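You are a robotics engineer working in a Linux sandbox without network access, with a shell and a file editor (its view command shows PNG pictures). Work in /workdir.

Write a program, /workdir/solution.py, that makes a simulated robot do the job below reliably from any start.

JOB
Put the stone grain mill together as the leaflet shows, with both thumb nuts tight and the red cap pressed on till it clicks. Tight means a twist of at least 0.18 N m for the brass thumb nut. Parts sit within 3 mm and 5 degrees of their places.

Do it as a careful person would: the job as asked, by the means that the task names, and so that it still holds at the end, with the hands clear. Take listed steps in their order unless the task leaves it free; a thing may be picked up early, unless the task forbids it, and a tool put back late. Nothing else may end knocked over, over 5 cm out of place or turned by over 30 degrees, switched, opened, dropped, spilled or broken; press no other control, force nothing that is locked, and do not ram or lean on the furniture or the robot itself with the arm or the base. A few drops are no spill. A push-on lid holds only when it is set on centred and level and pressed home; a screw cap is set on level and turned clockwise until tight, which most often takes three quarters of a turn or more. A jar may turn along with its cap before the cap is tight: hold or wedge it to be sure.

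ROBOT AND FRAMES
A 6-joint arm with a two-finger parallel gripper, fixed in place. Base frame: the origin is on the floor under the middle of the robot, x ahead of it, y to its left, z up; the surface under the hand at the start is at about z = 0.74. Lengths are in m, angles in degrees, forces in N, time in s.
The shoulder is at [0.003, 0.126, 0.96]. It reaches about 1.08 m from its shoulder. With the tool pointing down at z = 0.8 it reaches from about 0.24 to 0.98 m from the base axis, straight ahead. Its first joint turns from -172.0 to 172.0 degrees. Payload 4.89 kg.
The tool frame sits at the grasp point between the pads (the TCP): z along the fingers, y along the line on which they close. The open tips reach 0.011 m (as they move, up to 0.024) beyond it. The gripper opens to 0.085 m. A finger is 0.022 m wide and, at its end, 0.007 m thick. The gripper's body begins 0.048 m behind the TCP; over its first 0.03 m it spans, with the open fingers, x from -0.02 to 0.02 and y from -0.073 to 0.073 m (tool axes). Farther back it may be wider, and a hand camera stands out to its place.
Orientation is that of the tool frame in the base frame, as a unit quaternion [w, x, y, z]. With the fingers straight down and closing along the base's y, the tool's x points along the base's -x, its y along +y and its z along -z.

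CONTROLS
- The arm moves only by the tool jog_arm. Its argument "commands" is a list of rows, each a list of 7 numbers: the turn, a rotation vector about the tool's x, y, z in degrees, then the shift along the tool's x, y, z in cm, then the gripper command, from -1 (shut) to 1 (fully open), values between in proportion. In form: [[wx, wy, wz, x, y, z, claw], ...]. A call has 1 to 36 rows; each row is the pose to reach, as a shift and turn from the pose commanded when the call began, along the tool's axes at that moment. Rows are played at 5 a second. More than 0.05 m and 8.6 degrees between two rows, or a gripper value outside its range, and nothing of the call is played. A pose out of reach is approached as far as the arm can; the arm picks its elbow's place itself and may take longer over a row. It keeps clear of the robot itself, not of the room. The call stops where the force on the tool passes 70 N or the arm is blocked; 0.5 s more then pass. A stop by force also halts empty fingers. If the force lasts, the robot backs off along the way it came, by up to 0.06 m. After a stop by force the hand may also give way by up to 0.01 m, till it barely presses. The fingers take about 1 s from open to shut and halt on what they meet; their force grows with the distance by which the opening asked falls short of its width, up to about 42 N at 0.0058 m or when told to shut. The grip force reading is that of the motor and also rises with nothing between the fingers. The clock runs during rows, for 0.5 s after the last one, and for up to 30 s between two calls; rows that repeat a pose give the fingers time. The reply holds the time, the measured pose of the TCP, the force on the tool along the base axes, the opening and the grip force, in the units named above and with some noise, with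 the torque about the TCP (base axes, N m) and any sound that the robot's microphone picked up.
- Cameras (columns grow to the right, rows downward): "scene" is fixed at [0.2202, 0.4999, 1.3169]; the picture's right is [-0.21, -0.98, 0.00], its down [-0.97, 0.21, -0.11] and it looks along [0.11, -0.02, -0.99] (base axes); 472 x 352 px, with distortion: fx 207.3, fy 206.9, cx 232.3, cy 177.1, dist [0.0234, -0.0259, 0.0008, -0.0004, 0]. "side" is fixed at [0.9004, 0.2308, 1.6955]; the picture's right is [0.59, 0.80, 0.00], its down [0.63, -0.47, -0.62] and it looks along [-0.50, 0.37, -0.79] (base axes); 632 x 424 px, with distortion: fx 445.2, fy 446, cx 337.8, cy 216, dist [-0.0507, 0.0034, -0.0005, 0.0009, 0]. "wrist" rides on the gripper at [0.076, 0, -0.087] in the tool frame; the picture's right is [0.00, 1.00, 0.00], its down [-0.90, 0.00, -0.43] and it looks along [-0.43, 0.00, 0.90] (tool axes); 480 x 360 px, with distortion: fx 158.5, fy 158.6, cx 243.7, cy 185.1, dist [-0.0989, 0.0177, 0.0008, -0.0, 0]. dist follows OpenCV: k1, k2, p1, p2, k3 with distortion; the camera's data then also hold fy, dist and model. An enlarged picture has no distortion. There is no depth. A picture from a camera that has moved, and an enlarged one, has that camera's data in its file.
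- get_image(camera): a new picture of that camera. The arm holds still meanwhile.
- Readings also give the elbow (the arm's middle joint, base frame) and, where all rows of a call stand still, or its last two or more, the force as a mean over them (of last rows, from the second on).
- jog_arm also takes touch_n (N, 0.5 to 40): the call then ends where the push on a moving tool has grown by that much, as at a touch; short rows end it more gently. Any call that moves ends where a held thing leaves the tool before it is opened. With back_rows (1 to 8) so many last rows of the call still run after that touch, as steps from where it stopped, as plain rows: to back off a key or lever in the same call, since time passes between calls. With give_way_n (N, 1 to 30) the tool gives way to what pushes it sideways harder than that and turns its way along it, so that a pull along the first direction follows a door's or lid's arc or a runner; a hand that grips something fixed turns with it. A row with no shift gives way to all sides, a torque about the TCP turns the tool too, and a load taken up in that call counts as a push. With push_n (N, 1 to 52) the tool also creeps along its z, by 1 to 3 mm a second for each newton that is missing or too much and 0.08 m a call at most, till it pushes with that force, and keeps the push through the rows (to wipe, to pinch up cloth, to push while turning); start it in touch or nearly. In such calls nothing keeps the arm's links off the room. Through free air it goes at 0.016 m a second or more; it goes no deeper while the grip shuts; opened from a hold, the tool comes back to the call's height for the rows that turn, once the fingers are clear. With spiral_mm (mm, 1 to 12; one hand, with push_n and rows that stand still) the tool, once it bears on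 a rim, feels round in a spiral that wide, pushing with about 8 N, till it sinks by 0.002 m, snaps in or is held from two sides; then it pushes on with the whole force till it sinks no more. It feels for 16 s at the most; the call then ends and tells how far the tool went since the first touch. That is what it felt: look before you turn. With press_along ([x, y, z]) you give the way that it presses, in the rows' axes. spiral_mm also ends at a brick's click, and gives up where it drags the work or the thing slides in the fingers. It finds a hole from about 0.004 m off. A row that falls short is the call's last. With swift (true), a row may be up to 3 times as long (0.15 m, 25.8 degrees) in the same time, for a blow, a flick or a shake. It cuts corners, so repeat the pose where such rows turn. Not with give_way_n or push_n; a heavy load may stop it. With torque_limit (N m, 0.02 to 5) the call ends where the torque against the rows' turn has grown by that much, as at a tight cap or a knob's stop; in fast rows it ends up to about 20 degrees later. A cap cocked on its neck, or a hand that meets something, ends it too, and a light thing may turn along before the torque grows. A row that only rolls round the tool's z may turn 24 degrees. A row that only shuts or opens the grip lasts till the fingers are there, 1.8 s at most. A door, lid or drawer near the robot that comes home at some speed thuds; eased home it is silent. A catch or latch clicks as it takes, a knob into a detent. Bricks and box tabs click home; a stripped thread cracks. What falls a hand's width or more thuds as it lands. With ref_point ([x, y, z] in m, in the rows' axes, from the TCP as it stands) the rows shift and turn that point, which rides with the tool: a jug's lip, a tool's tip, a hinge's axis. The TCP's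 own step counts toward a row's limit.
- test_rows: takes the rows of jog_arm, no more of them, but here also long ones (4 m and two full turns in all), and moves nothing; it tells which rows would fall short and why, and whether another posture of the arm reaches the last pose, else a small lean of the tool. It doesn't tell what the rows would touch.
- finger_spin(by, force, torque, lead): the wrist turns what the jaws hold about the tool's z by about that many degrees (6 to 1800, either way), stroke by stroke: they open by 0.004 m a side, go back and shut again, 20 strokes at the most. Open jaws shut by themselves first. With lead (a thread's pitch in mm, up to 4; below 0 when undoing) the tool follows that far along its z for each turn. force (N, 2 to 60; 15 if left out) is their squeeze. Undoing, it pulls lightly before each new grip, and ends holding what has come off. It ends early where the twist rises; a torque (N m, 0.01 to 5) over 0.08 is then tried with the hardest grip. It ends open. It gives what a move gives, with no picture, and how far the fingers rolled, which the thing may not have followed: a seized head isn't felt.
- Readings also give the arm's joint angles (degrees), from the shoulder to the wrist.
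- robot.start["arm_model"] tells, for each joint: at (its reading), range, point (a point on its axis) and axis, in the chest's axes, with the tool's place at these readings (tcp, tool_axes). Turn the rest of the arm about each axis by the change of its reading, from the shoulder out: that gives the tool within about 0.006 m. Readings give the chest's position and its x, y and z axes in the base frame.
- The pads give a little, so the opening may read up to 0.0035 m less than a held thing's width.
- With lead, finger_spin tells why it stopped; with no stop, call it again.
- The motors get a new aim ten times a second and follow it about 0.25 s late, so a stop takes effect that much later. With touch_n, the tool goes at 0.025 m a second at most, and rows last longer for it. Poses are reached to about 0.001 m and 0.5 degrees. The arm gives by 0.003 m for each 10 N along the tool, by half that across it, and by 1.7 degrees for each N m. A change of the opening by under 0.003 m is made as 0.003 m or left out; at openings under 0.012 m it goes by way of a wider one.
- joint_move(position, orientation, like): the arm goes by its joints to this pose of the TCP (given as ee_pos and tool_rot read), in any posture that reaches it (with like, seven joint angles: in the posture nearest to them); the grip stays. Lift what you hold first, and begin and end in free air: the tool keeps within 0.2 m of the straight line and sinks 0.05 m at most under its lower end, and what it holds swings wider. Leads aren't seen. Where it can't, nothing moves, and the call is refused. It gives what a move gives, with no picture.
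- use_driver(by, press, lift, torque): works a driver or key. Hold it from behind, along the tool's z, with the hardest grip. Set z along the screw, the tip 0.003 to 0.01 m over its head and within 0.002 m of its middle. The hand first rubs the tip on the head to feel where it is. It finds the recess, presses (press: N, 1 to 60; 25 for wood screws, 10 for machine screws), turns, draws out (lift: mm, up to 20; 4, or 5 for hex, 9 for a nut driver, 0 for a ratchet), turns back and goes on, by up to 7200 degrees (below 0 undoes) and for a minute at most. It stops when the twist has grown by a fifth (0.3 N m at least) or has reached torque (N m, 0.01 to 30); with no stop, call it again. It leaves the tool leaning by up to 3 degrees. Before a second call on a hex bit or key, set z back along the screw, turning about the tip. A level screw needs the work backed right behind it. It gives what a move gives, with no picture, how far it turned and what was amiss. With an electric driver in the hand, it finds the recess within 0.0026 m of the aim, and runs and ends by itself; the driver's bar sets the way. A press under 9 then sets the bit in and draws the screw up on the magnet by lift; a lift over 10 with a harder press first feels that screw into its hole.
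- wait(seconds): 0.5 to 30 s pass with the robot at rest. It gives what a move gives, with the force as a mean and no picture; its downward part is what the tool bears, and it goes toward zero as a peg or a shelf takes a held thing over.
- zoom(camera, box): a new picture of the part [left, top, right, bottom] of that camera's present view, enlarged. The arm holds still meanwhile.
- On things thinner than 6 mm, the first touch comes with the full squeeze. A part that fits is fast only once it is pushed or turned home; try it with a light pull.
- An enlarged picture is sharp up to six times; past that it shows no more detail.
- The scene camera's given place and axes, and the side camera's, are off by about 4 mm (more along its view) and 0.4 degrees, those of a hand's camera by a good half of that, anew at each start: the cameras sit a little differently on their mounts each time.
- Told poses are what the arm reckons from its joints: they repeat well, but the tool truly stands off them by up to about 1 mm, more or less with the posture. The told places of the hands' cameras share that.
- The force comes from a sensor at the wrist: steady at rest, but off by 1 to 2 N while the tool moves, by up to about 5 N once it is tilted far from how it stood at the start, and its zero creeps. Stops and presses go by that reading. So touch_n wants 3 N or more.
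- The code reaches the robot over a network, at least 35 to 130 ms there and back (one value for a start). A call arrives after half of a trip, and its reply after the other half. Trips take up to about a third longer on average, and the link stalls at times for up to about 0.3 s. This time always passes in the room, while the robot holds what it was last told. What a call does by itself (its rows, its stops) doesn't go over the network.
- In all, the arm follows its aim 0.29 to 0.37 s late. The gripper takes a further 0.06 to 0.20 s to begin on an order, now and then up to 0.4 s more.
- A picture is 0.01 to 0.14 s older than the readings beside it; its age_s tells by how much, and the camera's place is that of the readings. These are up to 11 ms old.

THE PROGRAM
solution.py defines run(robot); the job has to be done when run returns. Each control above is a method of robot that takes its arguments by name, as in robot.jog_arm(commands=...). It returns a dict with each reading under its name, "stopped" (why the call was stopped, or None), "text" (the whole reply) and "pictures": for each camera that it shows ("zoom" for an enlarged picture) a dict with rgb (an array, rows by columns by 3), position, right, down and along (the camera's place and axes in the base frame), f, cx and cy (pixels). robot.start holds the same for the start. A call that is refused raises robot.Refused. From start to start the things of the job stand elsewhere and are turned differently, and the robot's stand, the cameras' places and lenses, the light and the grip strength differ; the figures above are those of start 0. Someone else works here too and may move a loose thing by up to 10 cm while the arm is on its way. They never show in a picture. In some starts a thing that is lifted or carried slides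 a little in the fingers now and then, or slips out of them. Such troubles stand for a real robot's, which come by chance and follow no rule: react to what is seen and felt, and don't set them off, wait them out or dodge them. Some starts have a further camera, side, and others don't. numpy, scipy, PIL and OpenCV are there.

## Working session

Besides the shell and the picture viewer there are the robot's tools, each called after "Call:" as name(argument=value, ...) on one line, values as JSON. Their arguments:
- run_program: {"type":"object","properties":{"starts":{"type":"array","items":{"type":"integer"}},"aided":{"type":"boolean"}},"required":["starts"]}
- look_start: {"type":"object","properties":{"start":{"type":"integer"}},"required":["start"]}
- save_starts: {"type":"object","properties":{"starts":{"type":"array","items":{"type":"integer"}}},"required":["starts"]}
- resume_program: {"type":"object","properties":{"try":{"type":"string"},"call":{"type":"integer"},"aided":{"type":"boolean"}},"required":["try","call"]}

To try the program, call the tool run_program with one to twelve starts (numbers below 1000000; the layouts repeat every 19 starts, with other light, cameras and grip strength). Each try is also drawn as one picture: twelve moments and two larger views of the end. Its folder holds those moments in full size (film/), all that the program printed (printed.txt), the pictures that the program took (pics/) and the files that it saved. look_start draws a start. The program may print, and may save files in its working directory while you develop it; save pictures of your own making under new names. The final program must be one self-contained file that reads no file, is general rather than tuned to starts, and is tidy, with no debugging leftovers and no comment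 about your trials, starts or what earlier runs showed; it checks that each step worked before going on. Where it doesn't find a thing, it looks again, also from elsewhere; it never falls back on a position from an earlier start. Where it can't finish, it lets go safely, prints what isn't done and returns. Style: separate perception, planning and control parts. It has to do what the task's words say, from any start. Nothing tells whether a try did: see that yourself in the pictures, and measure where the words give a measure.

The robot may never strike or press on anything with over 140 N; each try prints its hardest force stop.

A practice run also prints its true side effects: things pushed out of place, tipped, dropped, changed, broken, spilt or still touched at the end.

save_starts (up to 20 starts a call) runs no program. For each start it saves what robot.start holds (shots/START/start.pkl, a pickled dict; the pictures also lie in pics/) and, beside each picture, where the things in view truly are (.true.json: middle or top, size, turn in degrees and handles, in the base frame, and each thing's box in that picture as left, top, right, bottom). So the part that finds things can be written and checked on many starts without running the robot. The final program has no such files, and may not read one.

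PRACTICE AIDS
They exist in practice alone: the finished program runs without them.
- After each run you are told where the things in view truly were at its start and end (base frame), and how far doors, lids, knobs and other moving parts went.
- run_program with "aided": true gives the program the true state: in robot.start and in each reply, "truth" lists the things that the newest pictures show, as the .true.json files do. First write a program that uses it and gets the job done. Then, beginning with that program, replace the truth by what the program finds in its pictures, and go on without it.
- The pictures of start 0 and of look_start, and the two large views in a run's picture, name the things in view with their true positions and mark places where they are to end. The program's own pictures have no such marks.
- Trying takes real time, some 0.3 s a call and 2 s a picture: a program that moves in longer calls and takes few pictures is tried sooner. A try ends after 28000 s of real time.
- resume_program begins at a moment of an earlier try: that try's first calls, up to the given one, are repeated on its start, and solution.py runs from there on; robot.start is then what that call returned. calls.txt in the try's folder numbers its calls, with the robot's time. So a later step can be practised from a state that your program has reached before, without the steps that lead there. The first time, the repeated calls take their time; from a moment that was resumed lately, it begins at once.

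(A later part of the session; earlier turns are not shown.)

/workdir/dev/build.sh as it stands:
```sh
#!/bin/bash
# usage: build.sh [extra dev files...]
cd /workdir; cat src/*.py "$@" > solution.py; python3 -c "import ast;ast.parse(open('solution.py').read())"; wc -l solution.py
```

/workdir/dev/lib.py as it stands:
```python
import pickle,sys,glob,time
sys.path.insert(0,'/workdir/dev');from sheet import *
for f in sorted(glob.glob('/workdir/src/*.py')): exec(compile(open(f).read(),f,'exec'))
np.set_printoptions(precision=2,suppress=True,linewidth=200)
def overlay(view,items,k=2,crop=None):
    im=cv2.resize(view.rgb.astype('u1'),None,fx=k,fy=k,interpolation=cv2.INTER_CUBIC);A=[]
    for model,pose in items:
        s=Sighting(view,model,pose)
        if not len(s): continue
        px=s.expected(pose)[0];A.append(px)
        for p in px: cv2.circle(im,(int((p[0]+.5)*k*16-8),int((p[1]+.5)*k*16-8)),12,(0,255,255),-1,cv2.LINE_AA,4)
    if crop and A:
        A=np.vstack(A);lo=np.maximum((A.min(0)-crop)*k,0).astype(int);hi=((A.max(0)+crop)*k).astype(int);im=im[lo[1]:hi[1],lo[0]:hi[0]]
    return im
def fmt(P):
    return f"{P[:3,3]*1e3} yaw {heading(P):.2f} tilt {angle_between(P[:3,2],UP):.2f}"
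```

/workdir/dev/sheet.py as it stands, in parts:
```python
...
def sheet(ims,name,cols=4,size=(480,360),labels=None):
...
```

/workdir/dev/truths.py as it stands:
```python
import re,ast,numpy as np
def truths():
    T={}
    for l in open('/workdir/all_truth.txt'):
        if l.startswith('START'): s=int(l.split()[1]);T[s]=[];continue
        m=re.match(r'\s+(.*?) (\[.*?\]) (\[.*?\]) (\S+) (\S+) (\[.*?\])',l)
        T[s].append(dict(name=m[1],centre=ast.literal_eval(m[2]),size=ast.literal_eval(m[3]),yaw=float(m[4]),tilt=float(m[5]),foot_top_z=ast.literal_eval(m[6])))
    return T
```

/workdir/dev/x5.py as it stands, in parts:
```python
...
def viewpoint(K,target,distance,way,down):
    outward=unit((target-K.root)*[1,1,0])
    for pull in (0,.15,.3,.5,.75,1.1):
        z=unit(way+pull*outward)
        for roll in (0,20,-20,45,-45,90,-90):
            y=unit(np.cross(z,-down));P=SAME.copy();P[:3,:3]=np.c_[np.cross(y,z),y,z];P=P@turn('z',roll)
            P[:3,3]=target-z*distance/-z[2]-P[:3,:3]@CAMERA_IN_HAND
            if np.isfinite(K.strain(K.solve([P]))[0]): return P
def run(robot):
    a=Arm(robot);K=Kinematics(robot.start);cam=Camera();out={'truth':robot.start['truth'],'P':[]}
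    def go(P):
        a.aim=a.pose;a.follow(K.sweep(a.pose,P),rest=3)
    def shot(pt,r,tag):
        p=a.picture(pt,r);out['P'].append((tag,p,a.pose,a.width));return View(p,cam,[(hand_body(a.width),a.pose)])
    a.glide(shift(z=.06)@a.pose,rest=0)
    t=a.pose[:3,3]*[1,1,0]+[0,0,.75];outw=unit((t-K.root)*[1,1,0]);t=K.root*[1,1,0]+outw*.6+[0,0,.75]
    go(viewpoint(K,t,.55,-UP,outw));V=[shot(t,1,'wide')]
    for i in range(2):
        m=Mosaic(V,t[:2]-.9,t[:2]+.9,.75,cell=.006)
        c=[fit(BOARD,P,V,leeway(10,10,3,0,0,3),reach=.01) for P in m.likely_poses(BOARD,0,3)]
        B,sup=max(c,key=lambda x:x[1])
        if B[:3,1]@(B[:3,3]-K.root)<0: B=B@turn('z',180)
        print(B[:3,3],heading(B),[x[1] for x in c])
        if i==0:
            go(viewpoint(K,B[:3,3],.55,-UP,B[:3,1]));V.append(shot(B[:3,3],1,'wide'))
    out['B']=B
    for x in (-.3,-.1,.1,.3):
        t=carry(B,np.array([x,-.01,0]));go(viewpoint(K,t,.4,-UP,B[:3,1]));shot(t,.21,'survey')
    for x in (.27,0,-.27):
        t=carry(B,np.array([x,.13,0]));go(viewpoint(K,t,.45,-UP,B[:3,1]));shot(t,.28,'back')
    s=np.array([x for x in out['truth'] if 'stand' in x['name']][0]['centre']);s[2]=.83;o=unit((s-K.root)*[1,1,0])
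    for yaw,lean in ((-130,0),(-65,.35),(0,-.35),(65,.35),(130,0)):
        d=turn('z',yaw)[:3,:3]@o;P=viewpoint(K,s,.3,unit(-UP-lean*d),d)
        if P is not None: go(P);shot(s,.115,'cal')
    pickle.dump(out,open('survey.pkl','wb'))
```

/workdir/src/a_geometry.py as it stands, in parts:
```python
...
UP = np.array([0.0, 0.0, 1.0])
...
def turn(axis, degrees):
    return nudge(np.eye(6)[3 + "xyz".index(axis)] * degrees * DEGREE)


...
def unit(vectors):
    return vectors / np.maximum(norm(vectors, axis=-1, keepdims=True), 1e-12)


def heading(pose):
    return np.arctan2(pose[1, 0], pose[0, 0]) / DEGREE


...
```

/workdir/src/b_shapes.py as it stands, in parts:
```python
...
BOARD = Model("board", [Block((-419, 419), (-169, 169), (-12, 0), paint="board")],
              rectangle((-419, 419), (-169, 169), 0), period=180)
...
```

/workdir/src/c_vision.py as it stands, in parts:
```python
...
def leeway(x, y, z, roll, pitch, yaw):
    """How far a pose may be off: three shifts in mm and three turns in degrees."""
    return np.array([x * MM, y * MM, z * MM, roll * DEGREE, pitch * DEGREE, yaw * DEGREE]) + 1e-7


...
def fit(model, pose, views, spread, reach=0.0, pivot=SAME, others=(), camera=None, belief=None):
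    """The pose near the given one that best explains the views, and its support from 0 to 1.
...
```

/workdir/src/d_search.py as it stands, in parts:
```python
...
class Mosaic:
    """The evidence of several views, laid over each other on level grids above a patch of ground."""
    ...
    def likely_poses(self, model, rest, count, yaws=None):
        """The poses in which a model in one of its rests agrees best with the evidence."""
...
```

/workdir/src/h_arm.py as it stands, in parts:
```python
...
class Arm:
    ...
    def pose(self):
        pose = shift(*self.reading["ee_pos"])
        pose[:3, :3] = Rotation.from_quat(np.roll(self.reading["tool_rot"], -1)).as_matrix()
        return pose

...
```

View /workdir/m1.png

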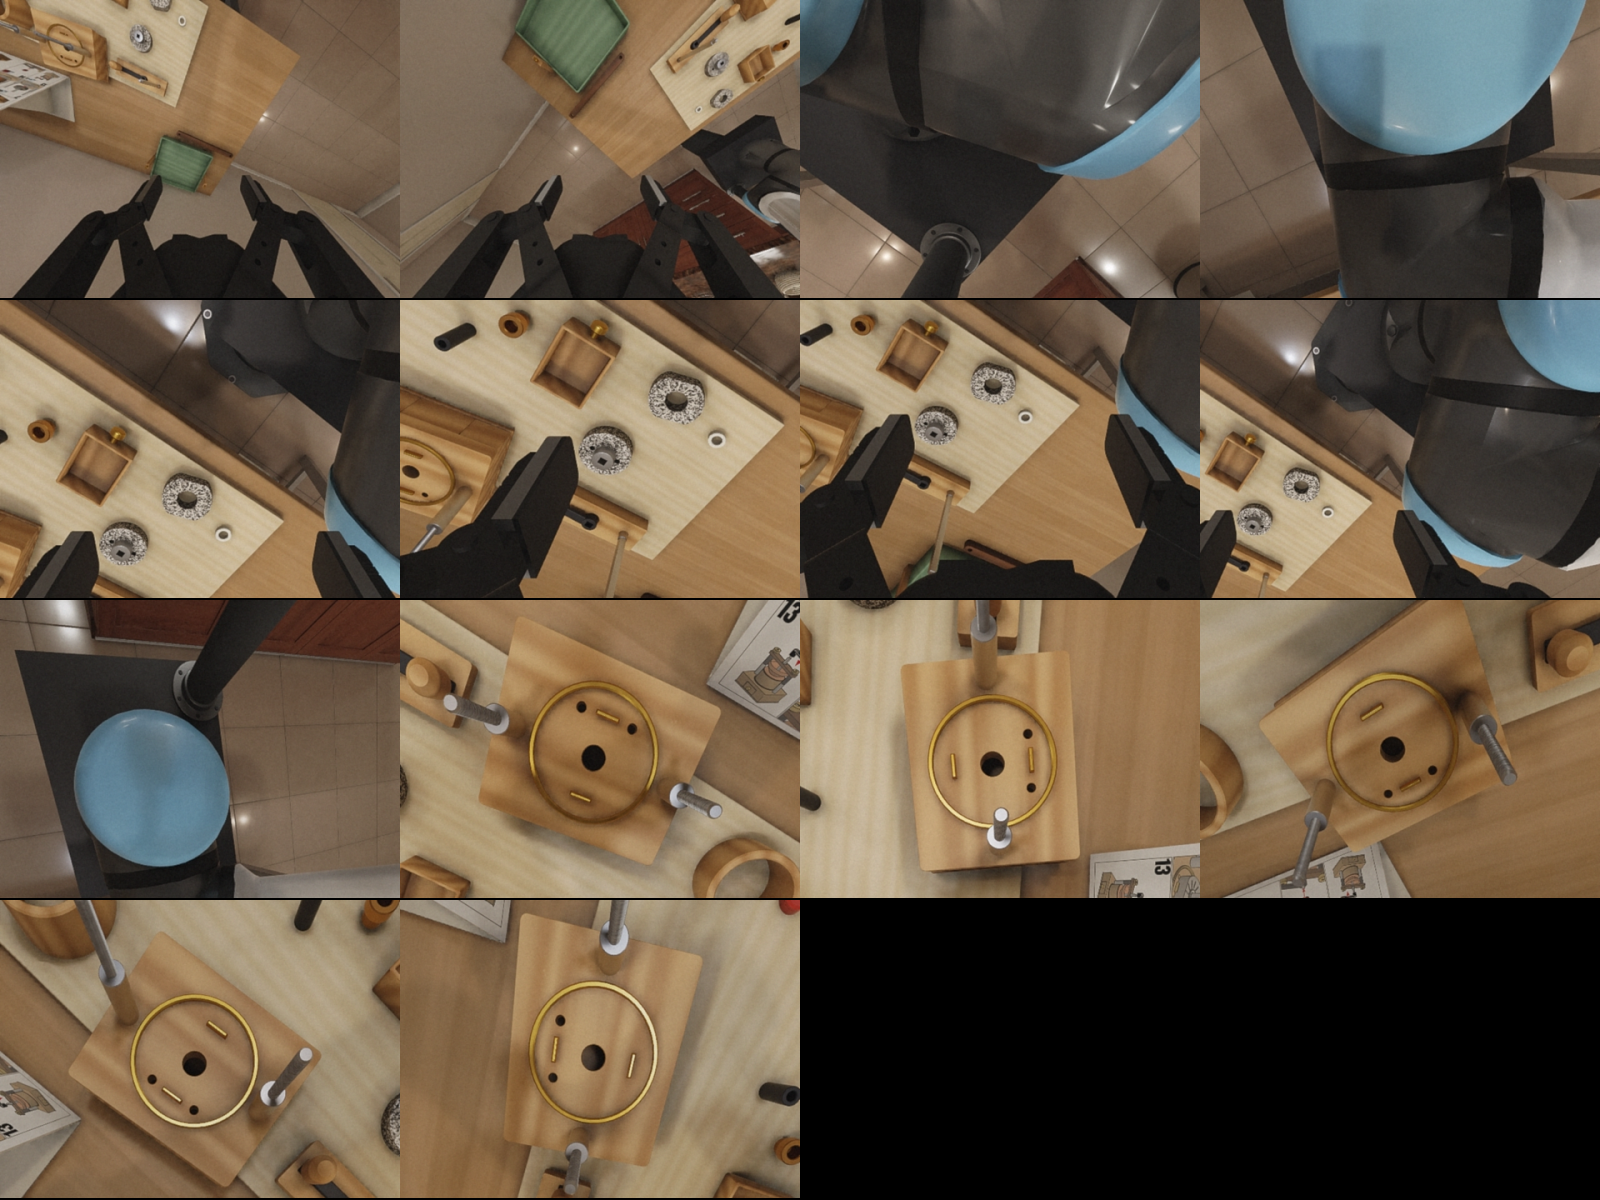

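```bash
cd /workdir; python3 - <<'E'
s=open('dev/x5.py').read()
s=s.replace("P=P@turn('z',roll)","P=P@turn('z',roll)@turn('y',9)")
a=s.index("    t=a.pose[:3,3]*");b=s.index("    out['B']=B")
s=s[:a]+'''    o=unit((a.pose[:3,3]-K.root)*[1,1,0]);V=[]
    for ang in (35,0,-35):
        d=turn('z',ang)[:3,:3]@o;t=K.root*[1,1,0]+d*.62+[0,0,.75]
        go(viewpoint(K,t,.55,-UP,d));V.append(shot(t,1,'wide'))
    t=K.root+o*.5
    m=Mosaic(V,t[:2]-1,t[:2]+1,.75,cell=.006)
    c=[fit(BOARD,P,V,leeway(10,10,3,0,0,3),reach=.01) for P in m.likely_poses(BOARD,0,3)]
    B,sup=max(c,key=lambda x:x[1])
    if B[:3,1]@(B[:3,3]-K.root)<0: B=B@turn('z',180)
    print(B[:3,3],heading(B),[x[1] for x in c])
    sp=[x for x in out['truth'] if 'spindle' in x['name'] and 'steel' in x['name']]
    if abs(heading(B))>3 or sup<.5: pickle.dump(out,open('survey.pkl','wb'));return
'''+s[b:]
s=s.replace("s=np.array([x for x in out['truth'] if 'stand' in x['name']][0]['centre'])","s=np.array([x for x in TR if 'stand' in x['name']][0]['centre'])")
s=s.replace("    def shot(pt,r,tag):\n","    TR=[]\n    def shot(pt,r,tag):\n        TR.extend(a.reading.get('truth',[]))\n")
s=s.replace("TR=[]","TR=list(robot.start['truth'])")
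open('dev/x5.py','w').write(s)
E
dev/build.sh dev/x5.py
```

```text
941 solution.py
```

Call:
run_program(starts=[7,10,11], aided=true)

```text
start 7: the program ran to its end; ended at 53 s after 31 calls; force stops 0; side effects: none; picture: runs/010_start7/film.png
truly, at the start (base frame, m): beech mill stand middle [0.282, 0.584, 0.851], turned -172.0 degrees; bronze bush middle [0.266, 0.353, 0.765], turned 30.0 degrees; flat-sided bed stone middle [0.058, 0.327, 0.762], turned -163.0 degrees; steel spindle middle [-0.008, 0.57, 0.84], turned 0.0 degrees; white spacer ring middle [-0.025, 0.351, 0.756], turned 173.0 degrees; round runner stone middle [0.09, 0.455, 0.768], turned 0.0 degrees; beech casing middle [0.488, 0.55, 0.781], turned -179.0 degrees; copper hopper middle [0.614, 0.57, 0.778], turned -178.0 degrees; dark bridge bar middle [0.642, 0.368, 0.758], turned 80.0 degrees; black crank middle [0.094, 0.57, 0.789], turned 0.0 degrees; flour catcher middle [0.185, 0.345, 0.77], turned 0.0 degrees; black sleeve middle [0.573, 0.304, 0.777], turned 178.0 degrees; black sleeve middle [0.312, 0.401, 0.777], turned -127.0 degrees; brass thumb nut middle [0.361, 0.317, 0.759], turned -92.0 degrees; brass thumb nut middle [0.712, 0.427, 0.759], turned -35.0 degrees; red spindle cap middle [0.456, 0.464, 0.759], turned 82.0 degrees
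truly, at the end (base frame, m): beech mill stand middle [0.282, 0.584, 0.851], turned -172.0 degrees; bronze bush middle [0.266, 0.353, 0.765], turned 30.0 degrees; flat-sided bed stone middle [0.058, 0.327, 0.762], turned -163.0 degrees; steel spindle middle [-0.008, 0.57, 0.84], turned 0.0 degrees; white spacer ring middle [-0.025, 0.351, 0.756], turned 173.0 degrees; round runner stone middle [0.09, 0.455, 0.768], turned 0.0 degrees; beech casing middle [0.488, 0.55, 0.781], turned -179.0 degrees; copper hopper middle [0.614, 0.57, 0.778], turned -178.0 degrees; dark bridge bar middle [0.642, 0.368, 0.758], turned 80.0 degrees; black crank middle [0.094, 0.57, 0.789], turned 0.0 degrees; flour catcher middle [0.185, 0.345, 0.77], turned 0.0 degrees; black sleeve middle [0.573, 0.304, 0.777], turned 178.0 degrees; black sleeve middle [0.312, 0.401, 0.777], turned -127.0 degrees; brass thumb nut middle [0.361, 0.317, 0.759], turned -92.0 degrees; brass thumb nut middle [0.712, 0.427, 0.759], turned -35.0 degrees; red spindle cap middle [0.456, 0.464, 0.759], turned 82.0 degrees
[0.3327634  0.45342668 0.74963232] -0.054103407379713996 [0.7381166268768283, 0.5027667872547403, 0.4564286099580461]

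start 10: the program ran to its end; ended at 59 s after 31 calls; force stops 0; side effects: none; picture: runs/010_start10/film.png
truly, at the start (base frame, m): beech mill stand middle [0.503, 0.733, 0.851], turned 11.0 degrees; bronze bush middle [0.337, 0.721, 0.765], turned 174.0 degrees; flat-sided bed stone middle [0.125, 0.655, 0.762], turned 0.0 degrees; steel spindle middle [0.142, 0.77, 0.84], turned 0.0 degrees; white spacer ring middle [0.098, 0.533, 0.756], turned 57.0 degrees; round runner stone middle [0.24, 0.655, 0.768], turned 0.0 degrees; beech casing middle [0.688, 0.748, 0.781], turned 12.0 degrees; copper hopper middle [0.854, 0.695, 0.778], turned -95.0 degrees; dark bridge bar middle [0.705, 0.659, 0.758], turned -178.0 degrees; black crank middle [0.244, 0.77, 0.789], turned 0.0 degrees; flour catcher middle [0.367, 0.501, 0.77], turned 23.0 degrees; black sleeve middle [0.847, 0.489, 0.777], turned -15.0 degrees; black sleeve middle [0.412, 0.609, 0.777], turned 138.0 degrees; brass thumb nut middle [0.586, 0.487, 0.759], turned -78.0 degrees; brass thumb nut middle [0.671, 0.508, 0.759], turned -6.0 degrees; red spindle cap middle [0.523, 0.516, 0.759], turned 84.0 degrees
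truly, at the end (base frame, m): beech mill stand middle [0.503, 0.733, 0.851], turned 11.0 degrees; bronze bush middle [0.337, 0.721, 0.765], turned 174.0 degrees; flat-sided bed stone middle [0.125, 0.655, 0.762], turned 0.0 degrees; steel spindle middle [0.142, 0.77, 0.84], turned 0.0 degrees; white spacer ring middle [0.098, 0.533, 0.756], turned 57.0 degrees; round runner stone middle [0.24, 0.655, 0.768], turned 0.0 degrees; beech casing middle [0.688, 0.748, 0.781], turned 12.0 degrees; copper hopper middle [0.854, 0.695, 0.778], turned -95.0 degrees; dark bridge bar middle [0.705, 0.659, 0.758], turned -178.0 degrees; black crank middle [0.244, 0.77, 0.789], turned 0.0 degrees; flour catcher middle [0.367, 0.501, 0.77], turned 23.0 degrees; black sleeve middle [0.847, 0.489, 0.777], turned -15.0 degrees; black sleeve middle [0.412, 0.609, 0.777], turned 138.0 degrees; brass thumb nut middle [0.586, 0.487, 0.759], turned -78.0 degrees; brass thumb nut middle [0.671, 0.508, 0.759], turned -6.0 degrees; red spindle cap middle [0.523, 0.516, 0.759], turned 84.0 degrees
[0.47394846 0.64641219 0.75514089] 0.0056418912507936805 [0.6682101458685235, 0.570586218323961, 0.5449654501906267]

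start 11: the program ran to its end; ended at 59 s after 31 calls; force stops 0; side effects: none; picture: runs/010_start11/film.png
truly, at the start (base frame, m): beech mill stand middle [0.405, 0.65, 0.851], turned 178.0 degrees; bronze bush middle [0.589, 0.56, 0.765], turned -56.0 degrees; flat-sided bed stone middle [0.096, 0.484, 0.762], turned 170.0 degrees; steel spindle middle [0.142, 0.72, 0.84], turned 0.0 degrees; white spacer ring middle [0.17, 0.493, 0.756], turned 97.0 degrees; round runner stone middle [0.24, 0.605, 0.768], turned 0.0 degrees; beech casing middle [0.603, 0.464, 0.781], turned -102.0 degrees; copper hopper middle [0.844, 0.694, 0.778], turned 129.0 degrees; dark bridge bar middle [0.74, 0.585, 0.758], turned 0.0 degrees; black crank middle [0.425, 0.526, 0.764], turned -167.0 degrees; flour catcher middle [0.338, 0.441, 0.77], turned -89.0 degrees; black sleeve middle [0.851, 0.462, 0.777], turned -98.0 degrees; black sleeve middle [0.473, 0.436, 0.777], turned 165.0 degrees; brass thumb nut middle [0.645, 0.682, 0.759], turned 39.0 degrees; brass thumb nut middle [0.62, 0.607, 0.759], turned 179.0 degrees; red spindle cap middle [0.421, 0.462, 0.759], turned -153.0 degrees
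truly, at the end (base frame, m): beech mill stand middle [0.405, 0.65, 0.851], turned 178.0 degrees; bronze bush middle [0.589, 0.56, 0.765], turned -56.0 degrees; flat-sided bed stone middle [0.096, 0.484, 0.762], turned 170.0 degrees; steel spindle middle [0.142, 0.72, 0.84], turned 0.0 degrees; white spacer ring middle [0.17, 0.493, 0.756], turned 97.0 degrees; round runner stone middle [0.24, 0.605, 0.768], turned 0.0 degrees; beech casing middle [0.603, 0.464, 0.781], turned -102.0 degrees; copper hopper middle [0.844, 0.694, 0.778], turned 129.0 degrees; dark bridge bar middle [0.74, 0.585, 0.758], turned 0.0 degrees; black crank middle [0.425, 0.526, 0.764], turned -167.0 degrees; flour catcher middle [0.338, 0.441, 0.77], turned -89.0 degrees; black sleeve middle [0.851, 0.462, 0.777], turned -98.0 degrees; black sleeve middle [0.473, 0.436, 0.777], turned 165.0 degrees; brass thumb nut middle [0.645, 0.682, 0.759], turned 39.0 degrees; brass thumb nut middle [0.62, 0.607, 0.759], turned 179.0 degrees; red spindle cap middle [0.421, 0.462, 0.759], turned -153.0 degrees
[0.47998628 0.59822545 0.75013674] -0.0269429626948627 [0.6785673474024995, 0.5353604717621531, 0.5934820519660455]
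```

```bash
cd /workdir; python3 - <<'E'
exec(open('/workdir/dev/lib.py').read())
ims=[]
for s in (7,10):
    S=pickle.load(open(f'runs/010_start{s}/survey.pkl','rb'));ims+=[p['rgb'] for t,p,T,w in S['P'][:10]]
sheet(ims,'m1.png',cols=5,size=(380,284))
E
```

```text
(no output)
```

View /workdir/m1.png

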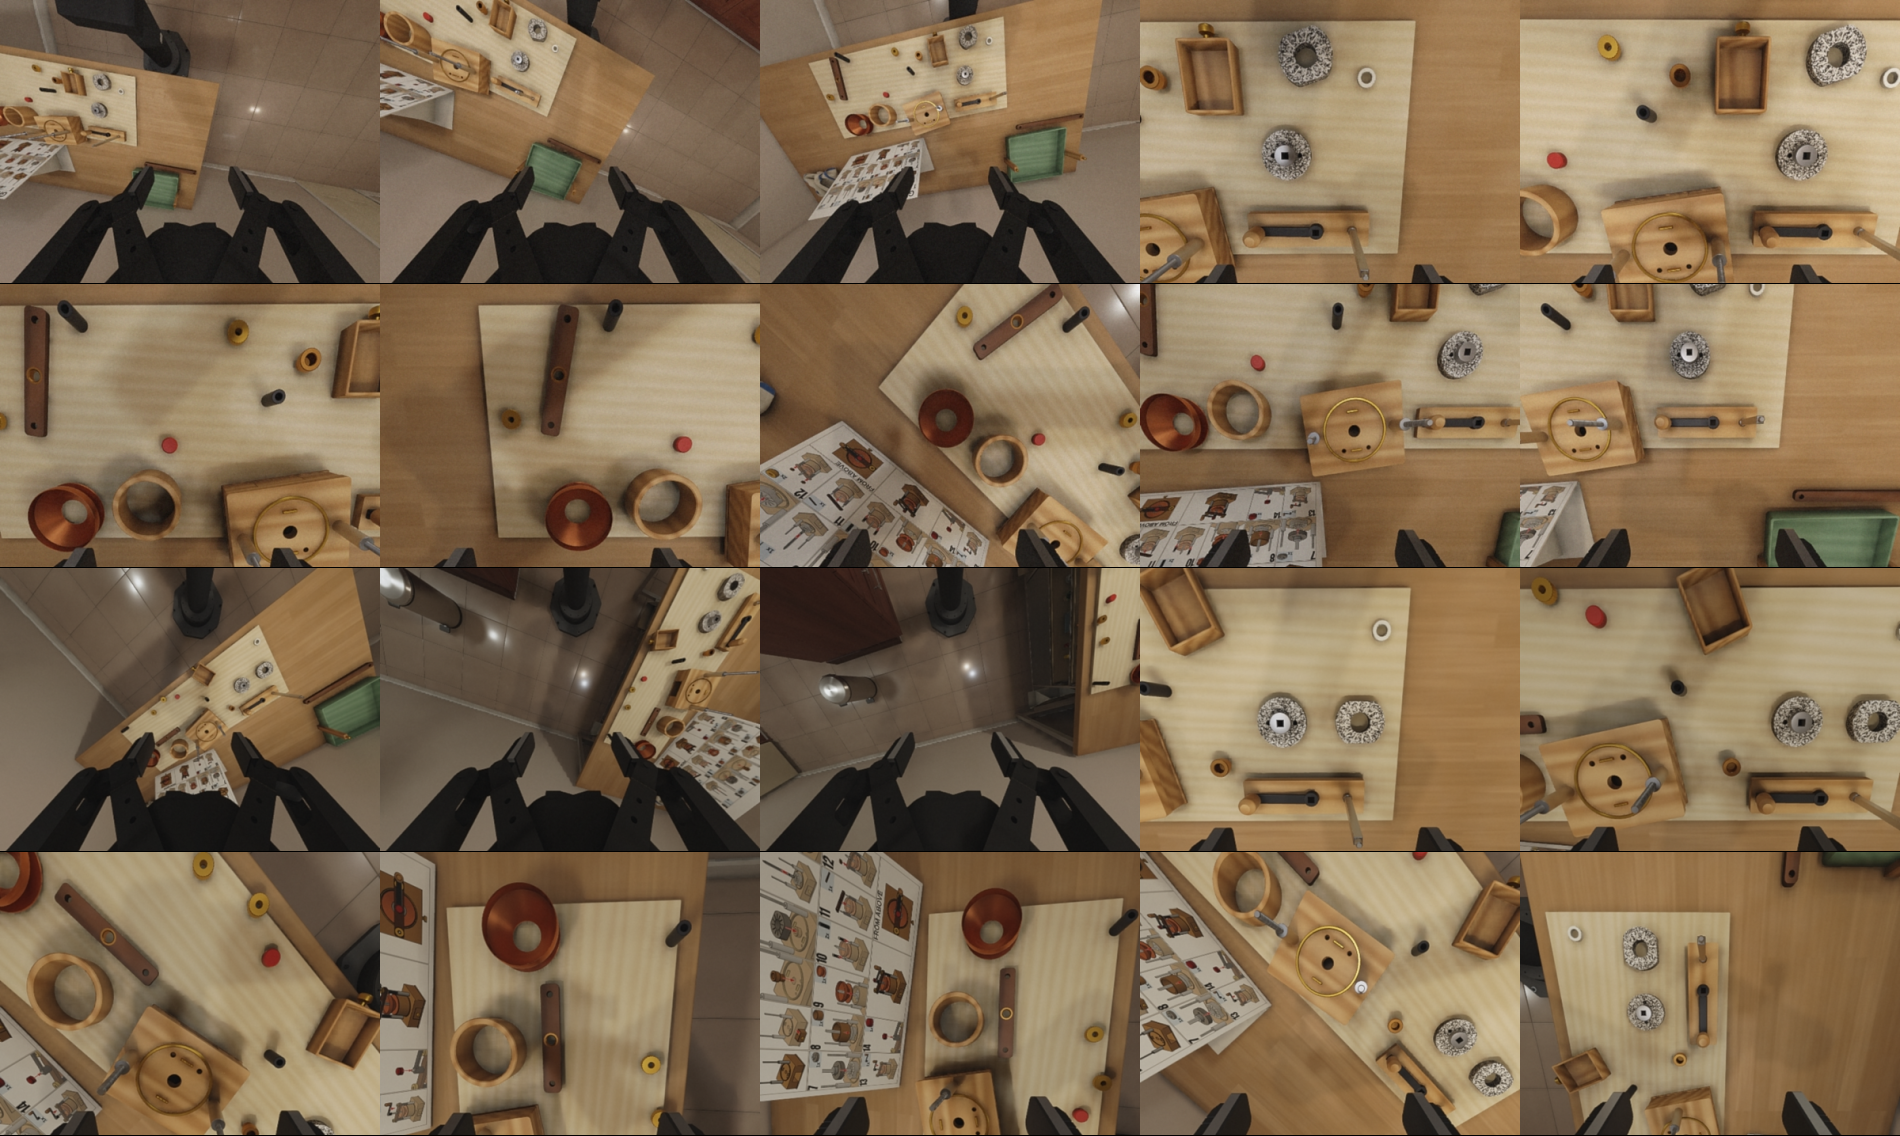

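```bash
cd /workdir; sed -i 's/np.array(\[x,-.01,0\])/np.array([x,-.05,0])/' dev/x5.py; dev/build.sh dev/x5.py
```

```text
941 solution.py
```

Call:
run_program(starts=[19,20,21,22,23,24,25,27], aided=true)

```text
start 19: the program ran to its end; ended at 59 s after 31 calls; force stops 0; side effects: none; picture: runs/011_start19/film.png
truly, at the start (base frame, m): beech mill stand middle [0.369, 0.494, 0.851], turned 177.0 degrees; bronze bush middle [0.223, 0.62, 0.765], turned -113.0 degrees; flat-sided bed stone middle [-0.025, 0.505, 0.762], turned 0.0 degrees; steel spindle middle [-0.008, 0.62, 0.84], turned 0.0 degrees; white spacer ring middle [0.017, 0.368, 0.756], turned 167.0 degrees; round runner stone middle [0.09, 0.505, 0.768], turned 0.0 degrees; beech casing middle [0.52, 0.595, 0.781], turned 0.0 degrees; copper hopper middle [0.691, 0.593, 0.778], turned -80.0 degrees; dark bridge bar middle [0.547, 0.341, 0.758], turned 179.0 degrees; black crank middle [0.094, 0.62, 0.789], turned 0.0 degrees; flour catcher middle [0.216, 0.361, 0.77], turned 179.0 degrees; black sleeve middle [0.308, 0.382, 0.777], turned 83.0 degrees; black sleeve middle [0.388, 0.593, 0.777], turned 47.0 degrees; brass thumb nut middle [0.351, 0.353, 0.759], turned 159.0 degrees; brass thumb nut middle [0.604, 0.499, 0.759], turned 165.0 degrees; red spindle cap middle [0.511, 0.4, 0.759], turned -58.0 degrees
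truly, at the end (base frame, m): beech mill stand middle [0.369, 0.494, 0.851], turned 177.0 degrees; bronze bush middle [0.223, 0.62, 0.765], turned -113.0 degrees; flat-sided bed stone middle [-0.025, 0.505, 0.762], turned 0.0 degrees; steel spindle middle [-0.008, 0.62, 0.84], turned 0.0 degrees; white spacer ring middle [0.017, 0.368, 0.756], turned 167.0 degrees; round runner stone middle [0.09, 0.505, 0.768], turned 0.0 degrees; beech casing middle [0.52, 0.595, 0.781], turned 0.0 degrees; copper hopper middle [0.691, 0.593, 0.778], turned -80.0 degrees; dark bridge bar middle [0.547, 0.341, 0.758], turned 179.0 degrees; black crank middle [0.094, 0.62, 0.789], turned 0.0 degrees; flour catcher middle [0.216, 0.361, 0.77], turned 179.0 degrees; black sleeve middle [0.308, 0.382, 0.777], turned 83.0 degrees; black sleeve middle [0.388, 0.593, 0.777], turned 47.0 degrees; brass thumb nut middle [0.351, 0.353, 0.759], turned 159.0 degrees; brass thumb nut middle [0.604, 0.499, 0.759], turned 165.0 degrees; red spindle cap middle [0.511, 0.4, 0.759], turned -58.0 degrees
[0.32874365 0.49556027 0.75147682] 0.1641967520337072 [0.700102817732284, 0.5449356367367139, 0.4863799344473527]

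start 20: the program ran to its end; ended at 56 s after 31 calls; force stops 0; side effects: none; picture: runs/011_start20/film.png
truly, at the start (base frame, m): beech mill stand middle [0.472, 0.671, 0.851], turned -88.0 degrees; bronze bush middle [0.311, 0.726, 0.765], turned -136.0 degrees; flat-sided bed stone middle [0.075, 0.605, 0.762], turned 0.0 degrees; steel spindle middle [0.092, 0.72, 0.84], turned 0.0 degrees; white spacer ring middle [0.136, 0.503, 0.756], turned 111.0 degrees; round runner stone middle [0.19, 0.605, 0.768], turned 0.0 degrees; beech casing middle [0.62, 0.695, 0.781], turned 0.0 degrees; copper hopper middle [0.756, 0.677, 0.778], turned 71.0 degrees; dark bridge bar middle [0.69, 0.585, 0.758], turned 0.0 degrees; black crank middle [0.194, 0.72, 0.789], turned 0.0 degrees; flour catcher middle [0.288, 0.516, 0.77], turned 0.0 degrees; black sleeve middle [0.745, 0.488, 0.777], turned -156.0 degrees; black sleeve middle [0.597, 0.486, 0.777], turned 104.0 degrees; brass thumb nut middle [0.4, 0.465, 0.759], turned 158.0 degrees; brass thumb nut middle [0.777, 0.532, 0.759], turned -49.0 degrees; red spindle cap middle [0.292, 0.639, 0.759], turned -11.0 degrees
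truly, at the end (base frame, m): beech mill stand middle [0.472, 0.671, 0.851], turned -88.0 degrees; bronze bush middle [0.311, 0.726, 0.765], turned -136.0 degrees; flat-sided bed stone middle [0.075, 0.605, 0.762], turned 0.0 degrees; steel spindle middle [0.092, 0.72, 0.84], turned 0.0 degrees; white spacer ring middle [0.136, 0.503, 0.756], turned 111.0 degrees; round runner stone middle [0.19, 0.605, 0.768], turned 0.0 degrees; beech casing middle [0.62, 0.695, 0.781], turned 0.0 degrees; copper hopper middle [0.756, 0.677, 0.778], turned 71.0 degrees; dark bridge bar middle [0.69, 0.585, 0.758], turned 0.0 degrees; black crank middle [0.194, 0.72, 0.789], turned 0.0 degrees; flour catcher middle [0.288, 0.516, 0.77], turned 0.0 degrees; black sleeve middle [0.745, 0.488, 0.777], turned -156.0 degrees; black sleeve middle [0.597, 0.486, 0.777], turned 104.0 degrees; brass thumb nut middle [0.4, 0.465, 0.759], turned 158.0 degrees; brass thumb nut middle [0.777, 0.532, 0.759], turned -49.0 degrees; red spindle cap middle [0.292, 0.639, 0.759], turned -11.0 degrees
[0.42904525 0.59972159 0.7471908 ] -0.054057758766636876 [0.714715161648117, 0.6066423872613468, 0.4679924936794802]

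start 21: the program ran to its end; ended at 59 s after 31 calls; force stops 0; side effects: none; picture: runs/011_start21/film.png
truly, at the start (base frame, m): beech mill stand middle [0.33, 0.57, 0.851], turned 0.0 degrees; bronze bush middle [0.212, 0.545, 0.765], turned -46.0 degrees; flat-sided bed stone middle [0.007, 0.371, 0.762], turned 74.0 degrees; steel spindle middle [-0.008, 0.62, 0.84], turned 0.0 degrees; white spacer ring middle [0.078, 0.37, 0.756], turned -27.0 degrees; round runner stone middle [0.09, 0.505, 0.768], turned 0.0 degrees; beech casing middle [0.532, 0.622, 0.781], turned 107.0 degrees; copper hopper middle [0.711, 0.57, 0.778], turned 43.0 degrees; dark bridge bar middle [0.679, 0.451, 0.758], turned -170.0 degrees; black crank middle [0.12, 0.618, 0.787], turned -74.0 degrees; flour catcher middle [0.32, 0.413, 0.77], turned -58.0 degrees; black sleeve middle [0.21, 0.608, 0.777], turned 65.0 degrees; black sleeve middle [0.417, 0.346, 0.777], turned 15.0 degrees; brass thumb nut middle [0.538, 0.461, 0.759], turned -115.0 degrees; brass thumb nut middle [0.543, 0.36, 0.759], turned 133.0 degrees; red spindle cap middle [0.212, 0.371, 0.759], turned 131.0 degrees
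truly, at the end (base frame, m): beech mill stand middle [0.33, 0.57, 0.851], turned 0.0 degrees; bronze bush middle [0.212, 0.545, 0.765], turned -46.0 degrees; flat-sided bed stone middle [0.007, 0.371, 0.762], turned 74.0 degrees; steel spindle middle [-0.008, 0.62, 0.84], turned 0.0 degrees; white spacer ring middle [0.078, 0.37, 0.756], turned -27.0 degrees; round runner stone middle [0.09, 0.505, 0.768], turned 0.0 degrees; beech casing middle [0.532, 0.622, 0.781], turned 107.0 degrees; copper hopper middle [0.711, 0.57, 0.778], turned 43.0 degrees; dark bridge bar middle [0.679, 0.451, 0.758], turned -170.0 degrees; black crank middle [0.12, 0.618, 0.787], turned -74.0 degrees; flour catcher middle [0.32, 0.413, 0.77], turned -58.0 degrees; black sleeve middle [0.21, 0.608, 0.777], turned 65.0 degrees; black sleeve middle [0.417, 0.346, 0.777], turned 15.0 degrees; brass thumb nut middle [0.538, 0.461, 0.759], turned -115.0 degrees; brass thumb nut middle [0.543, 0.36, 0.759], turned 133.0 degrees; red spindle cap middle [0.212, 0.371, 0.759], turned 131.0 degrees
[0.33440295 0.50007113 0.74702598] -0.3234661129906603 [0.6757483965015311, 0.4229647029800176, 0.5313872044369896]

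start 22: the program ran to its end; ended at 53 s after 31 calls; force stops 0; side effects: none; picture: runs/011_start22/film.png
truly, at the start (base frame, m): beech mill stand middle [0.311, 0.711, 0.851], turned -10.0 degrees; bronze bush middle [0.445, 0.63, 0.765], turned -144.0 degrees; flat-sided bed stone middle [-0.025, 0.655, 0.762], turned 0.0 degrees; steel spindle middle [-0.008, 0.77, 0.84], turned 0.0 degrees; white spacer ring middle [-0.029, 0.551, 0.756], turned -55.0 degrees; round runner stone middle [0.09, 0.655, 0.768], turned 0.0 degrees; beech casing middle [0.495, 0.768, 0.781], turned -9.0 degrees; copper hopper middle [0.665, 0.745, 0.778], turned 0.0 degrees; dark bridge bar middle [0.59, 0.635, 0.758], turned 0.0 degrees; black crank middle [0.094, 0.77, 0.789], turned 0.0 degrees; flour catcher middle [0.308, 0.522, 0.77], turned -21.0 degrees; black sleeve middle [0.399, 0.58, 0.777], turned -177.0 degrees; black sleeve middle [0.485, 0.675, 0.777], turned -89.0 degrees; brass thumb nut middle [0.611, 0.581, 0.759], turned 21.0 degrees; brass thumb nut middle [0.514, 0.589, 0.759], turned -146.0 degrees; red spindle cap middle [0.421, 0.498, 0.759], turned -34.0 degrees
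truly, at the end (base frame, m): beech mill stand middle [0.311, 0.711, 0.851], turned -10.0 degrees; bronze bush middle [0.445, 0.63, 0.765], turned -144.0 degrees; flat-sided bed stone middle [-0.025, 0.655, 0.762], turned 0.0 degrees; steel spindle middle [-0.008, 0.77, 0.84], turned 0.0 degrees; white spacer ring middle [-0.029, 0.551, 0.756], turned -55.0 degrees; round runner stone middle [0.09, 0.655, 0.768], turned 0.0 degrees; beech casing middle [0.495, 0.768, 0.781], turned -9.0 degrees; copper hopper middle [0.665, 0.745, 0.778], turned 0.0 degrees; dark bridge bar middle [0.59, 0.635, 0.758], turned 0.0 degrees; black crank middle [0.094, 0.77, 0.789], turned 0.0 degrees; flour catcher middle [0.308, 0.522, 0.77], turned -21.0 degrees; black sleeve middle [0.399, 0.58, 0.777], turned -177.0 degrees; black sleeve middle [0.485, 0.675, 0.777], turned -89.0 degrees; brass thumb nut middle [0.611, 0.581, 0.759], turned 21.0 degrees; brass thumb nut middle [0.514, 0.589, 0.759], turned -146.0 degrees; red spindle cap middle [0.421, 0.498, 0.759], turned -34.0 degrees
[0.33235929 0.64638831 0.75421862] -0.2477632304372456 [0.7176574918419957, 0.6203037346075945, 0.518043498776795]

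start 23: the program ran to its end; ended at 59 s after 31 calls; force stops 0; side effects: none; picture: runs/011_start23/film.png
truly, at the start (base frame, m): beech mill stand middle [0.482, 0.404, 0.851], turned -97.0 degrees; bronze bush middle [0.345, 0.61, 0.765], turned 86.0 degrees; flat-sided bed stone middle [0.125, 0.505, 0.762], turned 0.0 degrees; steel spindle middle [0.142, 0.62, 0.84], turned 0.0 degrees; white spacer ring middle [0.096, 0.386, 0.756], turned 110.0 degrees; round runner stone middle [0.24, 0.505, 0.768], turned 0.0 degrees; beech casing middle [0.683, 0.616, 0.781], turned -122.0 degrees; copper hopper middle [0.85, 0.622, 0.778], turned -92.0 degrees; dark bridge bar middle [0.74, 0.485, 0.758], turned 0.0 degrees; black crank middle [0.471, 0.564, 0.764], turned 45.0 degrees; flour catcher middle [0.302, 0.352, 0.77], turned 79.0 degrees; black sleeve middle [0.622, 0.499, 0.777], turned -71.0 degrees; black sleeve middle [0.584, 0.523, 0.777], turned -8.0 degrees; brass thumb nut middle [0.829, 0.357, 0.759], turned -81.0 degrees; brass thumb nut middle [0.607, 0.434, 0.759], turned -90.0 degrees; red spindle cap middle [0.759, 0.337, 0.759], turned 27.0 degrees
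truly, at the end (base frame, m): beech mill stand middle [0.482, 0.404, 0.851], turned -97.0 degrees; bronze bush middle [0.345, 0.61, 0.765], turned 86.0 degrees; flat-sided bed stone middle [0.125, 0.505, 0.762], turned 0.0 degrees; steel spindle middle [0.142, 0.62, 0.84], turned 0.0 degrees; white spacer ring middle [0.096, 0.386, 0.756], turned 110.0 degrees; round runner stone middle [0.24, 0.505, 0.768], turned 0.0 degrees; beech casing middle [0.683, 0.616, 0.781], turned -122.0 degrees; copper hopper middle [0.85, 0.622, 0.778], turned -92.0 degrees; dark bridge bar middle [0.74, 0.485, 0.758], turned 0.0 degrees; black crank middle [0.471, 0.564, 0.764], turned 45.0 degrees; flour catcher middle [0.302, 0.352, 0.77], turned 79.0 degrees; black sleeve middle [0.622, 0.499, 0.777], turned -71.0 degrees; black sleeve middle [0.584, 0.523, 0.777], turned -8.0 degrees; brass thumb nut middle [0.829, 0.357, 0.759], turned -81.0 degrees; brass thumb nut middle [0.607, 0.434, 0.759], turned -90.0 degrees; red spindle cap middle [0.759, 0.337, 0.759], turned 27.0 degrees
[0.48095768 0.49973151 0.75011233] -0.11210685233344722 [0.6713389487196358, 0.4934260356118689, 0.5162362081455836]

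start 24: the program ran to its end; ended at 61 s after 32 calls; force stops 0; side effects: none; picture: runs/011_start24/film.png
truly, at the start (base frame, m): beech mill stand middle [0.43, 0.57, 0.851], turned 0.0 degrees; bronze bush middle [0.547, 0.481, 0.765], turned -27.0 degrees; flat-sided bed stone middle [0.075, 0.505, 0.762], turned 0.0 degrees; steel spindle middle [0.092, 0.62, 0.84], turned 0.0 degrees; white spacer ring middle [0.135, 0.394, 0.756], turned 157.0 degrees; round runner stone middle [0.19, 0.505, 0.768], turned 0.0 degrees; beech casing middle [0.61, 0.585, 0.781], turned -125.0 degrees; copper hopper middle [0.791, 0.606, 0.778], turned 165.0 degrees; dark bridge bar middle [0.69, 0.485, 0.758], turned 0.0 degrees; black crank middle [0.269, 0.432, 0.764], turned -96.0 degrees; flour catcher middle [0.394, 0.406, 0.77], turned 132.0 degrees; black sleeve middle [0.79, 0.439, 0.777], turned -12.0 degrees; black sleeve middle [0.808, 0.384, 0.777], turned 95.0 degrees; brass thumb nut middle [0.744, 0.439, 0.759], turned 13.0 degrees; brass thumb nut middle [0.656, 0.442, 0.759], turned 98.0 degrees; red spindle cap middle [0.642, 0.341, 0.759], turned -167.0 degrees
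truly, at the end (base frame, m): beech mill stand middle [0.43, 0.57, 0.851], turned 0.0 degrees; bronze bush middle [0.547, 0.481, 0.765], turned -27.0 degrees; flat-sided bed stone middle [0.075, 0.505, 0.762], turned 0.0 degrees; steel spindle middle [0.092, 0.62, 0.84], turned 0.0 degrees; white spacer ring middle [0.135, 0.394, 0.756], turned 157.0 degrees; round runner stone middle [0.19, 0.505, 0.768], turned 0.0 degrees; beech casing middle [0.61, 0.585, 0.781], turned -125.0 degrees; copper hopper middle [0.791, 0.606, 0.778], turned 165.0 degrees; dark bridge bar middle [0.69, 0.485, 0.758], turned 0.0 degrees; black crank middle [0.269, 0.432, 0.764], turned -96.0 degrees; flour catcher middle [0.394, 0.406, 0.77], turned 132.0 degrees; black sleeve middle [0.79, 0.439, 0.777], turned -12.0 degrees; black sleeve middle [0.808, 0.384, 0.777], turned 95.0 degrees; brass thumb nut middle [0.744, 0.439, 0.759], turned 13.0 degrees; brass thumb nut middle [0.656, 0.442, 0.759], turned 98.0 degrees; red spindle cap middle [0.642, 0.341, 0.759], turned -167.0 degrees
[0.42610889 0.49850041 0.75567146] 0.1997969980254968 [0.6936195800681279, 0.6104711046562478, 0.5097830463429494]

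start 25: the program ran to its end; ended at 58 s after 31 calls; force stops 0; side effects: none; picture: runs/011_start25/film.png
truly, at the start (base frame, m): beech mill stand middle [0.553, 0.512, 0.851], turned 65.0 degrees; bronze bush middle [0.467, 0.285, 0.765], turned 15.0 degrees; flat-sided bed stone middle [0.175, 0.455, 0.762], turned 0.0 degrees; steel spindle middle [0.192, 0.57, 0.84], turned 0.0 degrees; white spacer ring middle [0.159, 0.334, 0.756], turned 46.0 degrees; round runner stone middle [0.29, 0.455, 0.768], turned 0.0 degrees; beech casing middle [0.72, 0.545, 0.781], turned 0.0 degrees; copper hopper middle [0.905, 0.539, 0.778], turned -22.0 degrees; dark bridge bar middle [0.911, 0.431, 0.758], turned -177.0 degrees; black crank middle [0.329, 0.573, 0.787], turned 95.0 degrees; flour catcher middle [0.581, 0.324, 0.77], turned 41.0 degrees; black sleeve middle [0.833, 0.334, 0.777], turned 51.0 degrees; black sleeve middle [0.882, 0.29, 0.777], turned -54.0 degrees; brass thumb nut middle [0.79, 0.318, 0.759], turned 79.0 degrees; brass thumb nut middle [0.802, 0.56, 0.759], turned -85.0 degrees; red spindle cap middle [0.386, 0.434, 0.759], turned 36.0 degrees
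truly, at the end (base frame, m): beech mill stand middle [0.553, 0.512, 0.851], turned 65.0 degrees; bronze bush middle [0.467, 0.285, 0.765], turned 15.0 degrees; flat-sided bed stone middle [0.175, 0.455, 0.762], turned 0.0 degrees; steel spindle middle [0.192, 0.57, 0.84], turned 0.0 degrees; white spacer ring middle [0.159, 0.334, 0.756], turned 46.0 degrees; round runner stone middle [0.29, 0.455, 0.768], turned 0.0 degrees; beech casing middle [0.72, 0.545, 0.781], turned 0.0 degrees; copper hopper middle [0.905, 0.539, 0.778], turned -22.0 degrees; dark bridge bar middle [0.911, 0.431, 0.758], turned -177.0 degrees; black crank middle [0.329, 0.573, 0.787], turned 95.0 degrees; flour catcher middle [0.581, 0.324, 0.77], turned 41.0 degrees; black sleeve middle [0.833, 0.334, 0.777], turned 51.0 degrees; black sleeve middle [0.882, 0.29, 0.777], turned -54.0 degrees; brass thumb nut middle [0.79, 0.318, 0.759], turned 79.0 degrees; brass thumb nut middle [0.802, 0.56, 0.759], turned -85.0 degrees; red spindle cap middle [0.386, 0.434, 0.759], turned 36.0 degrees
[0.52675214 0.44479668 0.75157828] -0.15547577266813187 [0.5543510745247995, 0.481843135017301, 0.3828934488622066]

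start 27: the program ran to its end; ended at 55 s after 31 calls; force stops 0; side effects: none; picture: runs/011_start27/film.png
truly, at the start (base frame, m): beech mill stand middle [0.361, 0.621, 0.851], turned 86.0 degrees; bronze bush middle [0.393, 0.42, 0.765], turned 4.0 degrees; flat-sided bed stone middle [-0.025, 0.555, 0.762], turned 0.0 degrees; steel spindle middle [-0.008, 0.67, 0.84], turned 0.0 degrees; white spacer ring middle [0.003, 0.45, 0.756], turned -13.0 degrees; round runner stone middle [0.09, 0.555, 0.768], turned 0.0 degrees; beech casing middle [0.52, 0.645, 0.781], turned 0.0 degrees; copper hopper middle [0.692, 0.662, 0.778], turned 142.0 degrees; dark bridge bar middle [0.59, 0.535, 0.758], turned 0.0 degrees; black crank middle [0.187, 0.634, 0.764], turned 102.0 degrees; flour catcher middle [0.276, 0.397, 0.77], turned -72.0 degrees; black sleeve middle [0.614, 0.386, 0.777], turned -161.0 degrees; black sleeve middle [0.706, 0.507, 0.777], turned -134.0 degrees; brass thumb nut middle [0.289, 0.494, 0.759], turned -156.0 degrees; brass thumb nut middle [0.487, 0.452, 0.759], turned -60.0 degrees; red spindle cap middle [0.43, 0.475, 0.759], turned -67.0 degrees
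truly, at the end (base frame, m): beech mill stand middle [0.361, 0.621, 0.851], turned 86.0 degrees; bronze bush middle [0.393, 0.42, 0.765], turned 4.0 degrees; flat-sided bed stone middle [-0.025, 0.555, 0.762], turned 0.0 degrees; steel spindle middle [-0.008, 0.67, 0.84], turned 0.0 degrees; white spacer ring middle [0.003, 0.45, 0.756], turned -13.0 degrees; round runner stone middle [0.09, 0.555, 0.768], turned 0.0 degrees; beech casing middle [0.52, 0.645, 0.781], turned 0.0 degrees; copper hopper middle [0.692, 0.662, 0.778], turned 142.0 degrees; dark bridge bar middle [0.59, 0.535, 0.758], turned 0.0 degrees; black crank middle [0.187, 0.634, 0.764], turned 102.0 degrees; flour catcher middle [0.276, 0.397, 0.77], turned -72.0 degrees; black sleeve middle [0.614, 0.386, 0.777], turned -161.0 degrees; black sleeve middle [0.706, 0.507, 0.777], turned -134.0 degrees; brass thumb nut middle [0.289, 0.494, 0.759], turned -156.0 degrees; brass thumb nut middle [0.487, 0.452, 0.759], turned -60.0 degrees; red spindle cap middle [0.43, 0.475, 0.759], turned -67.0 degrees
[0.33015148 0.54899913 0.755606  ] 0.23730823161353962 [0.6885046781843995, 0.519133582295948, 0.43970738722776453]
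```

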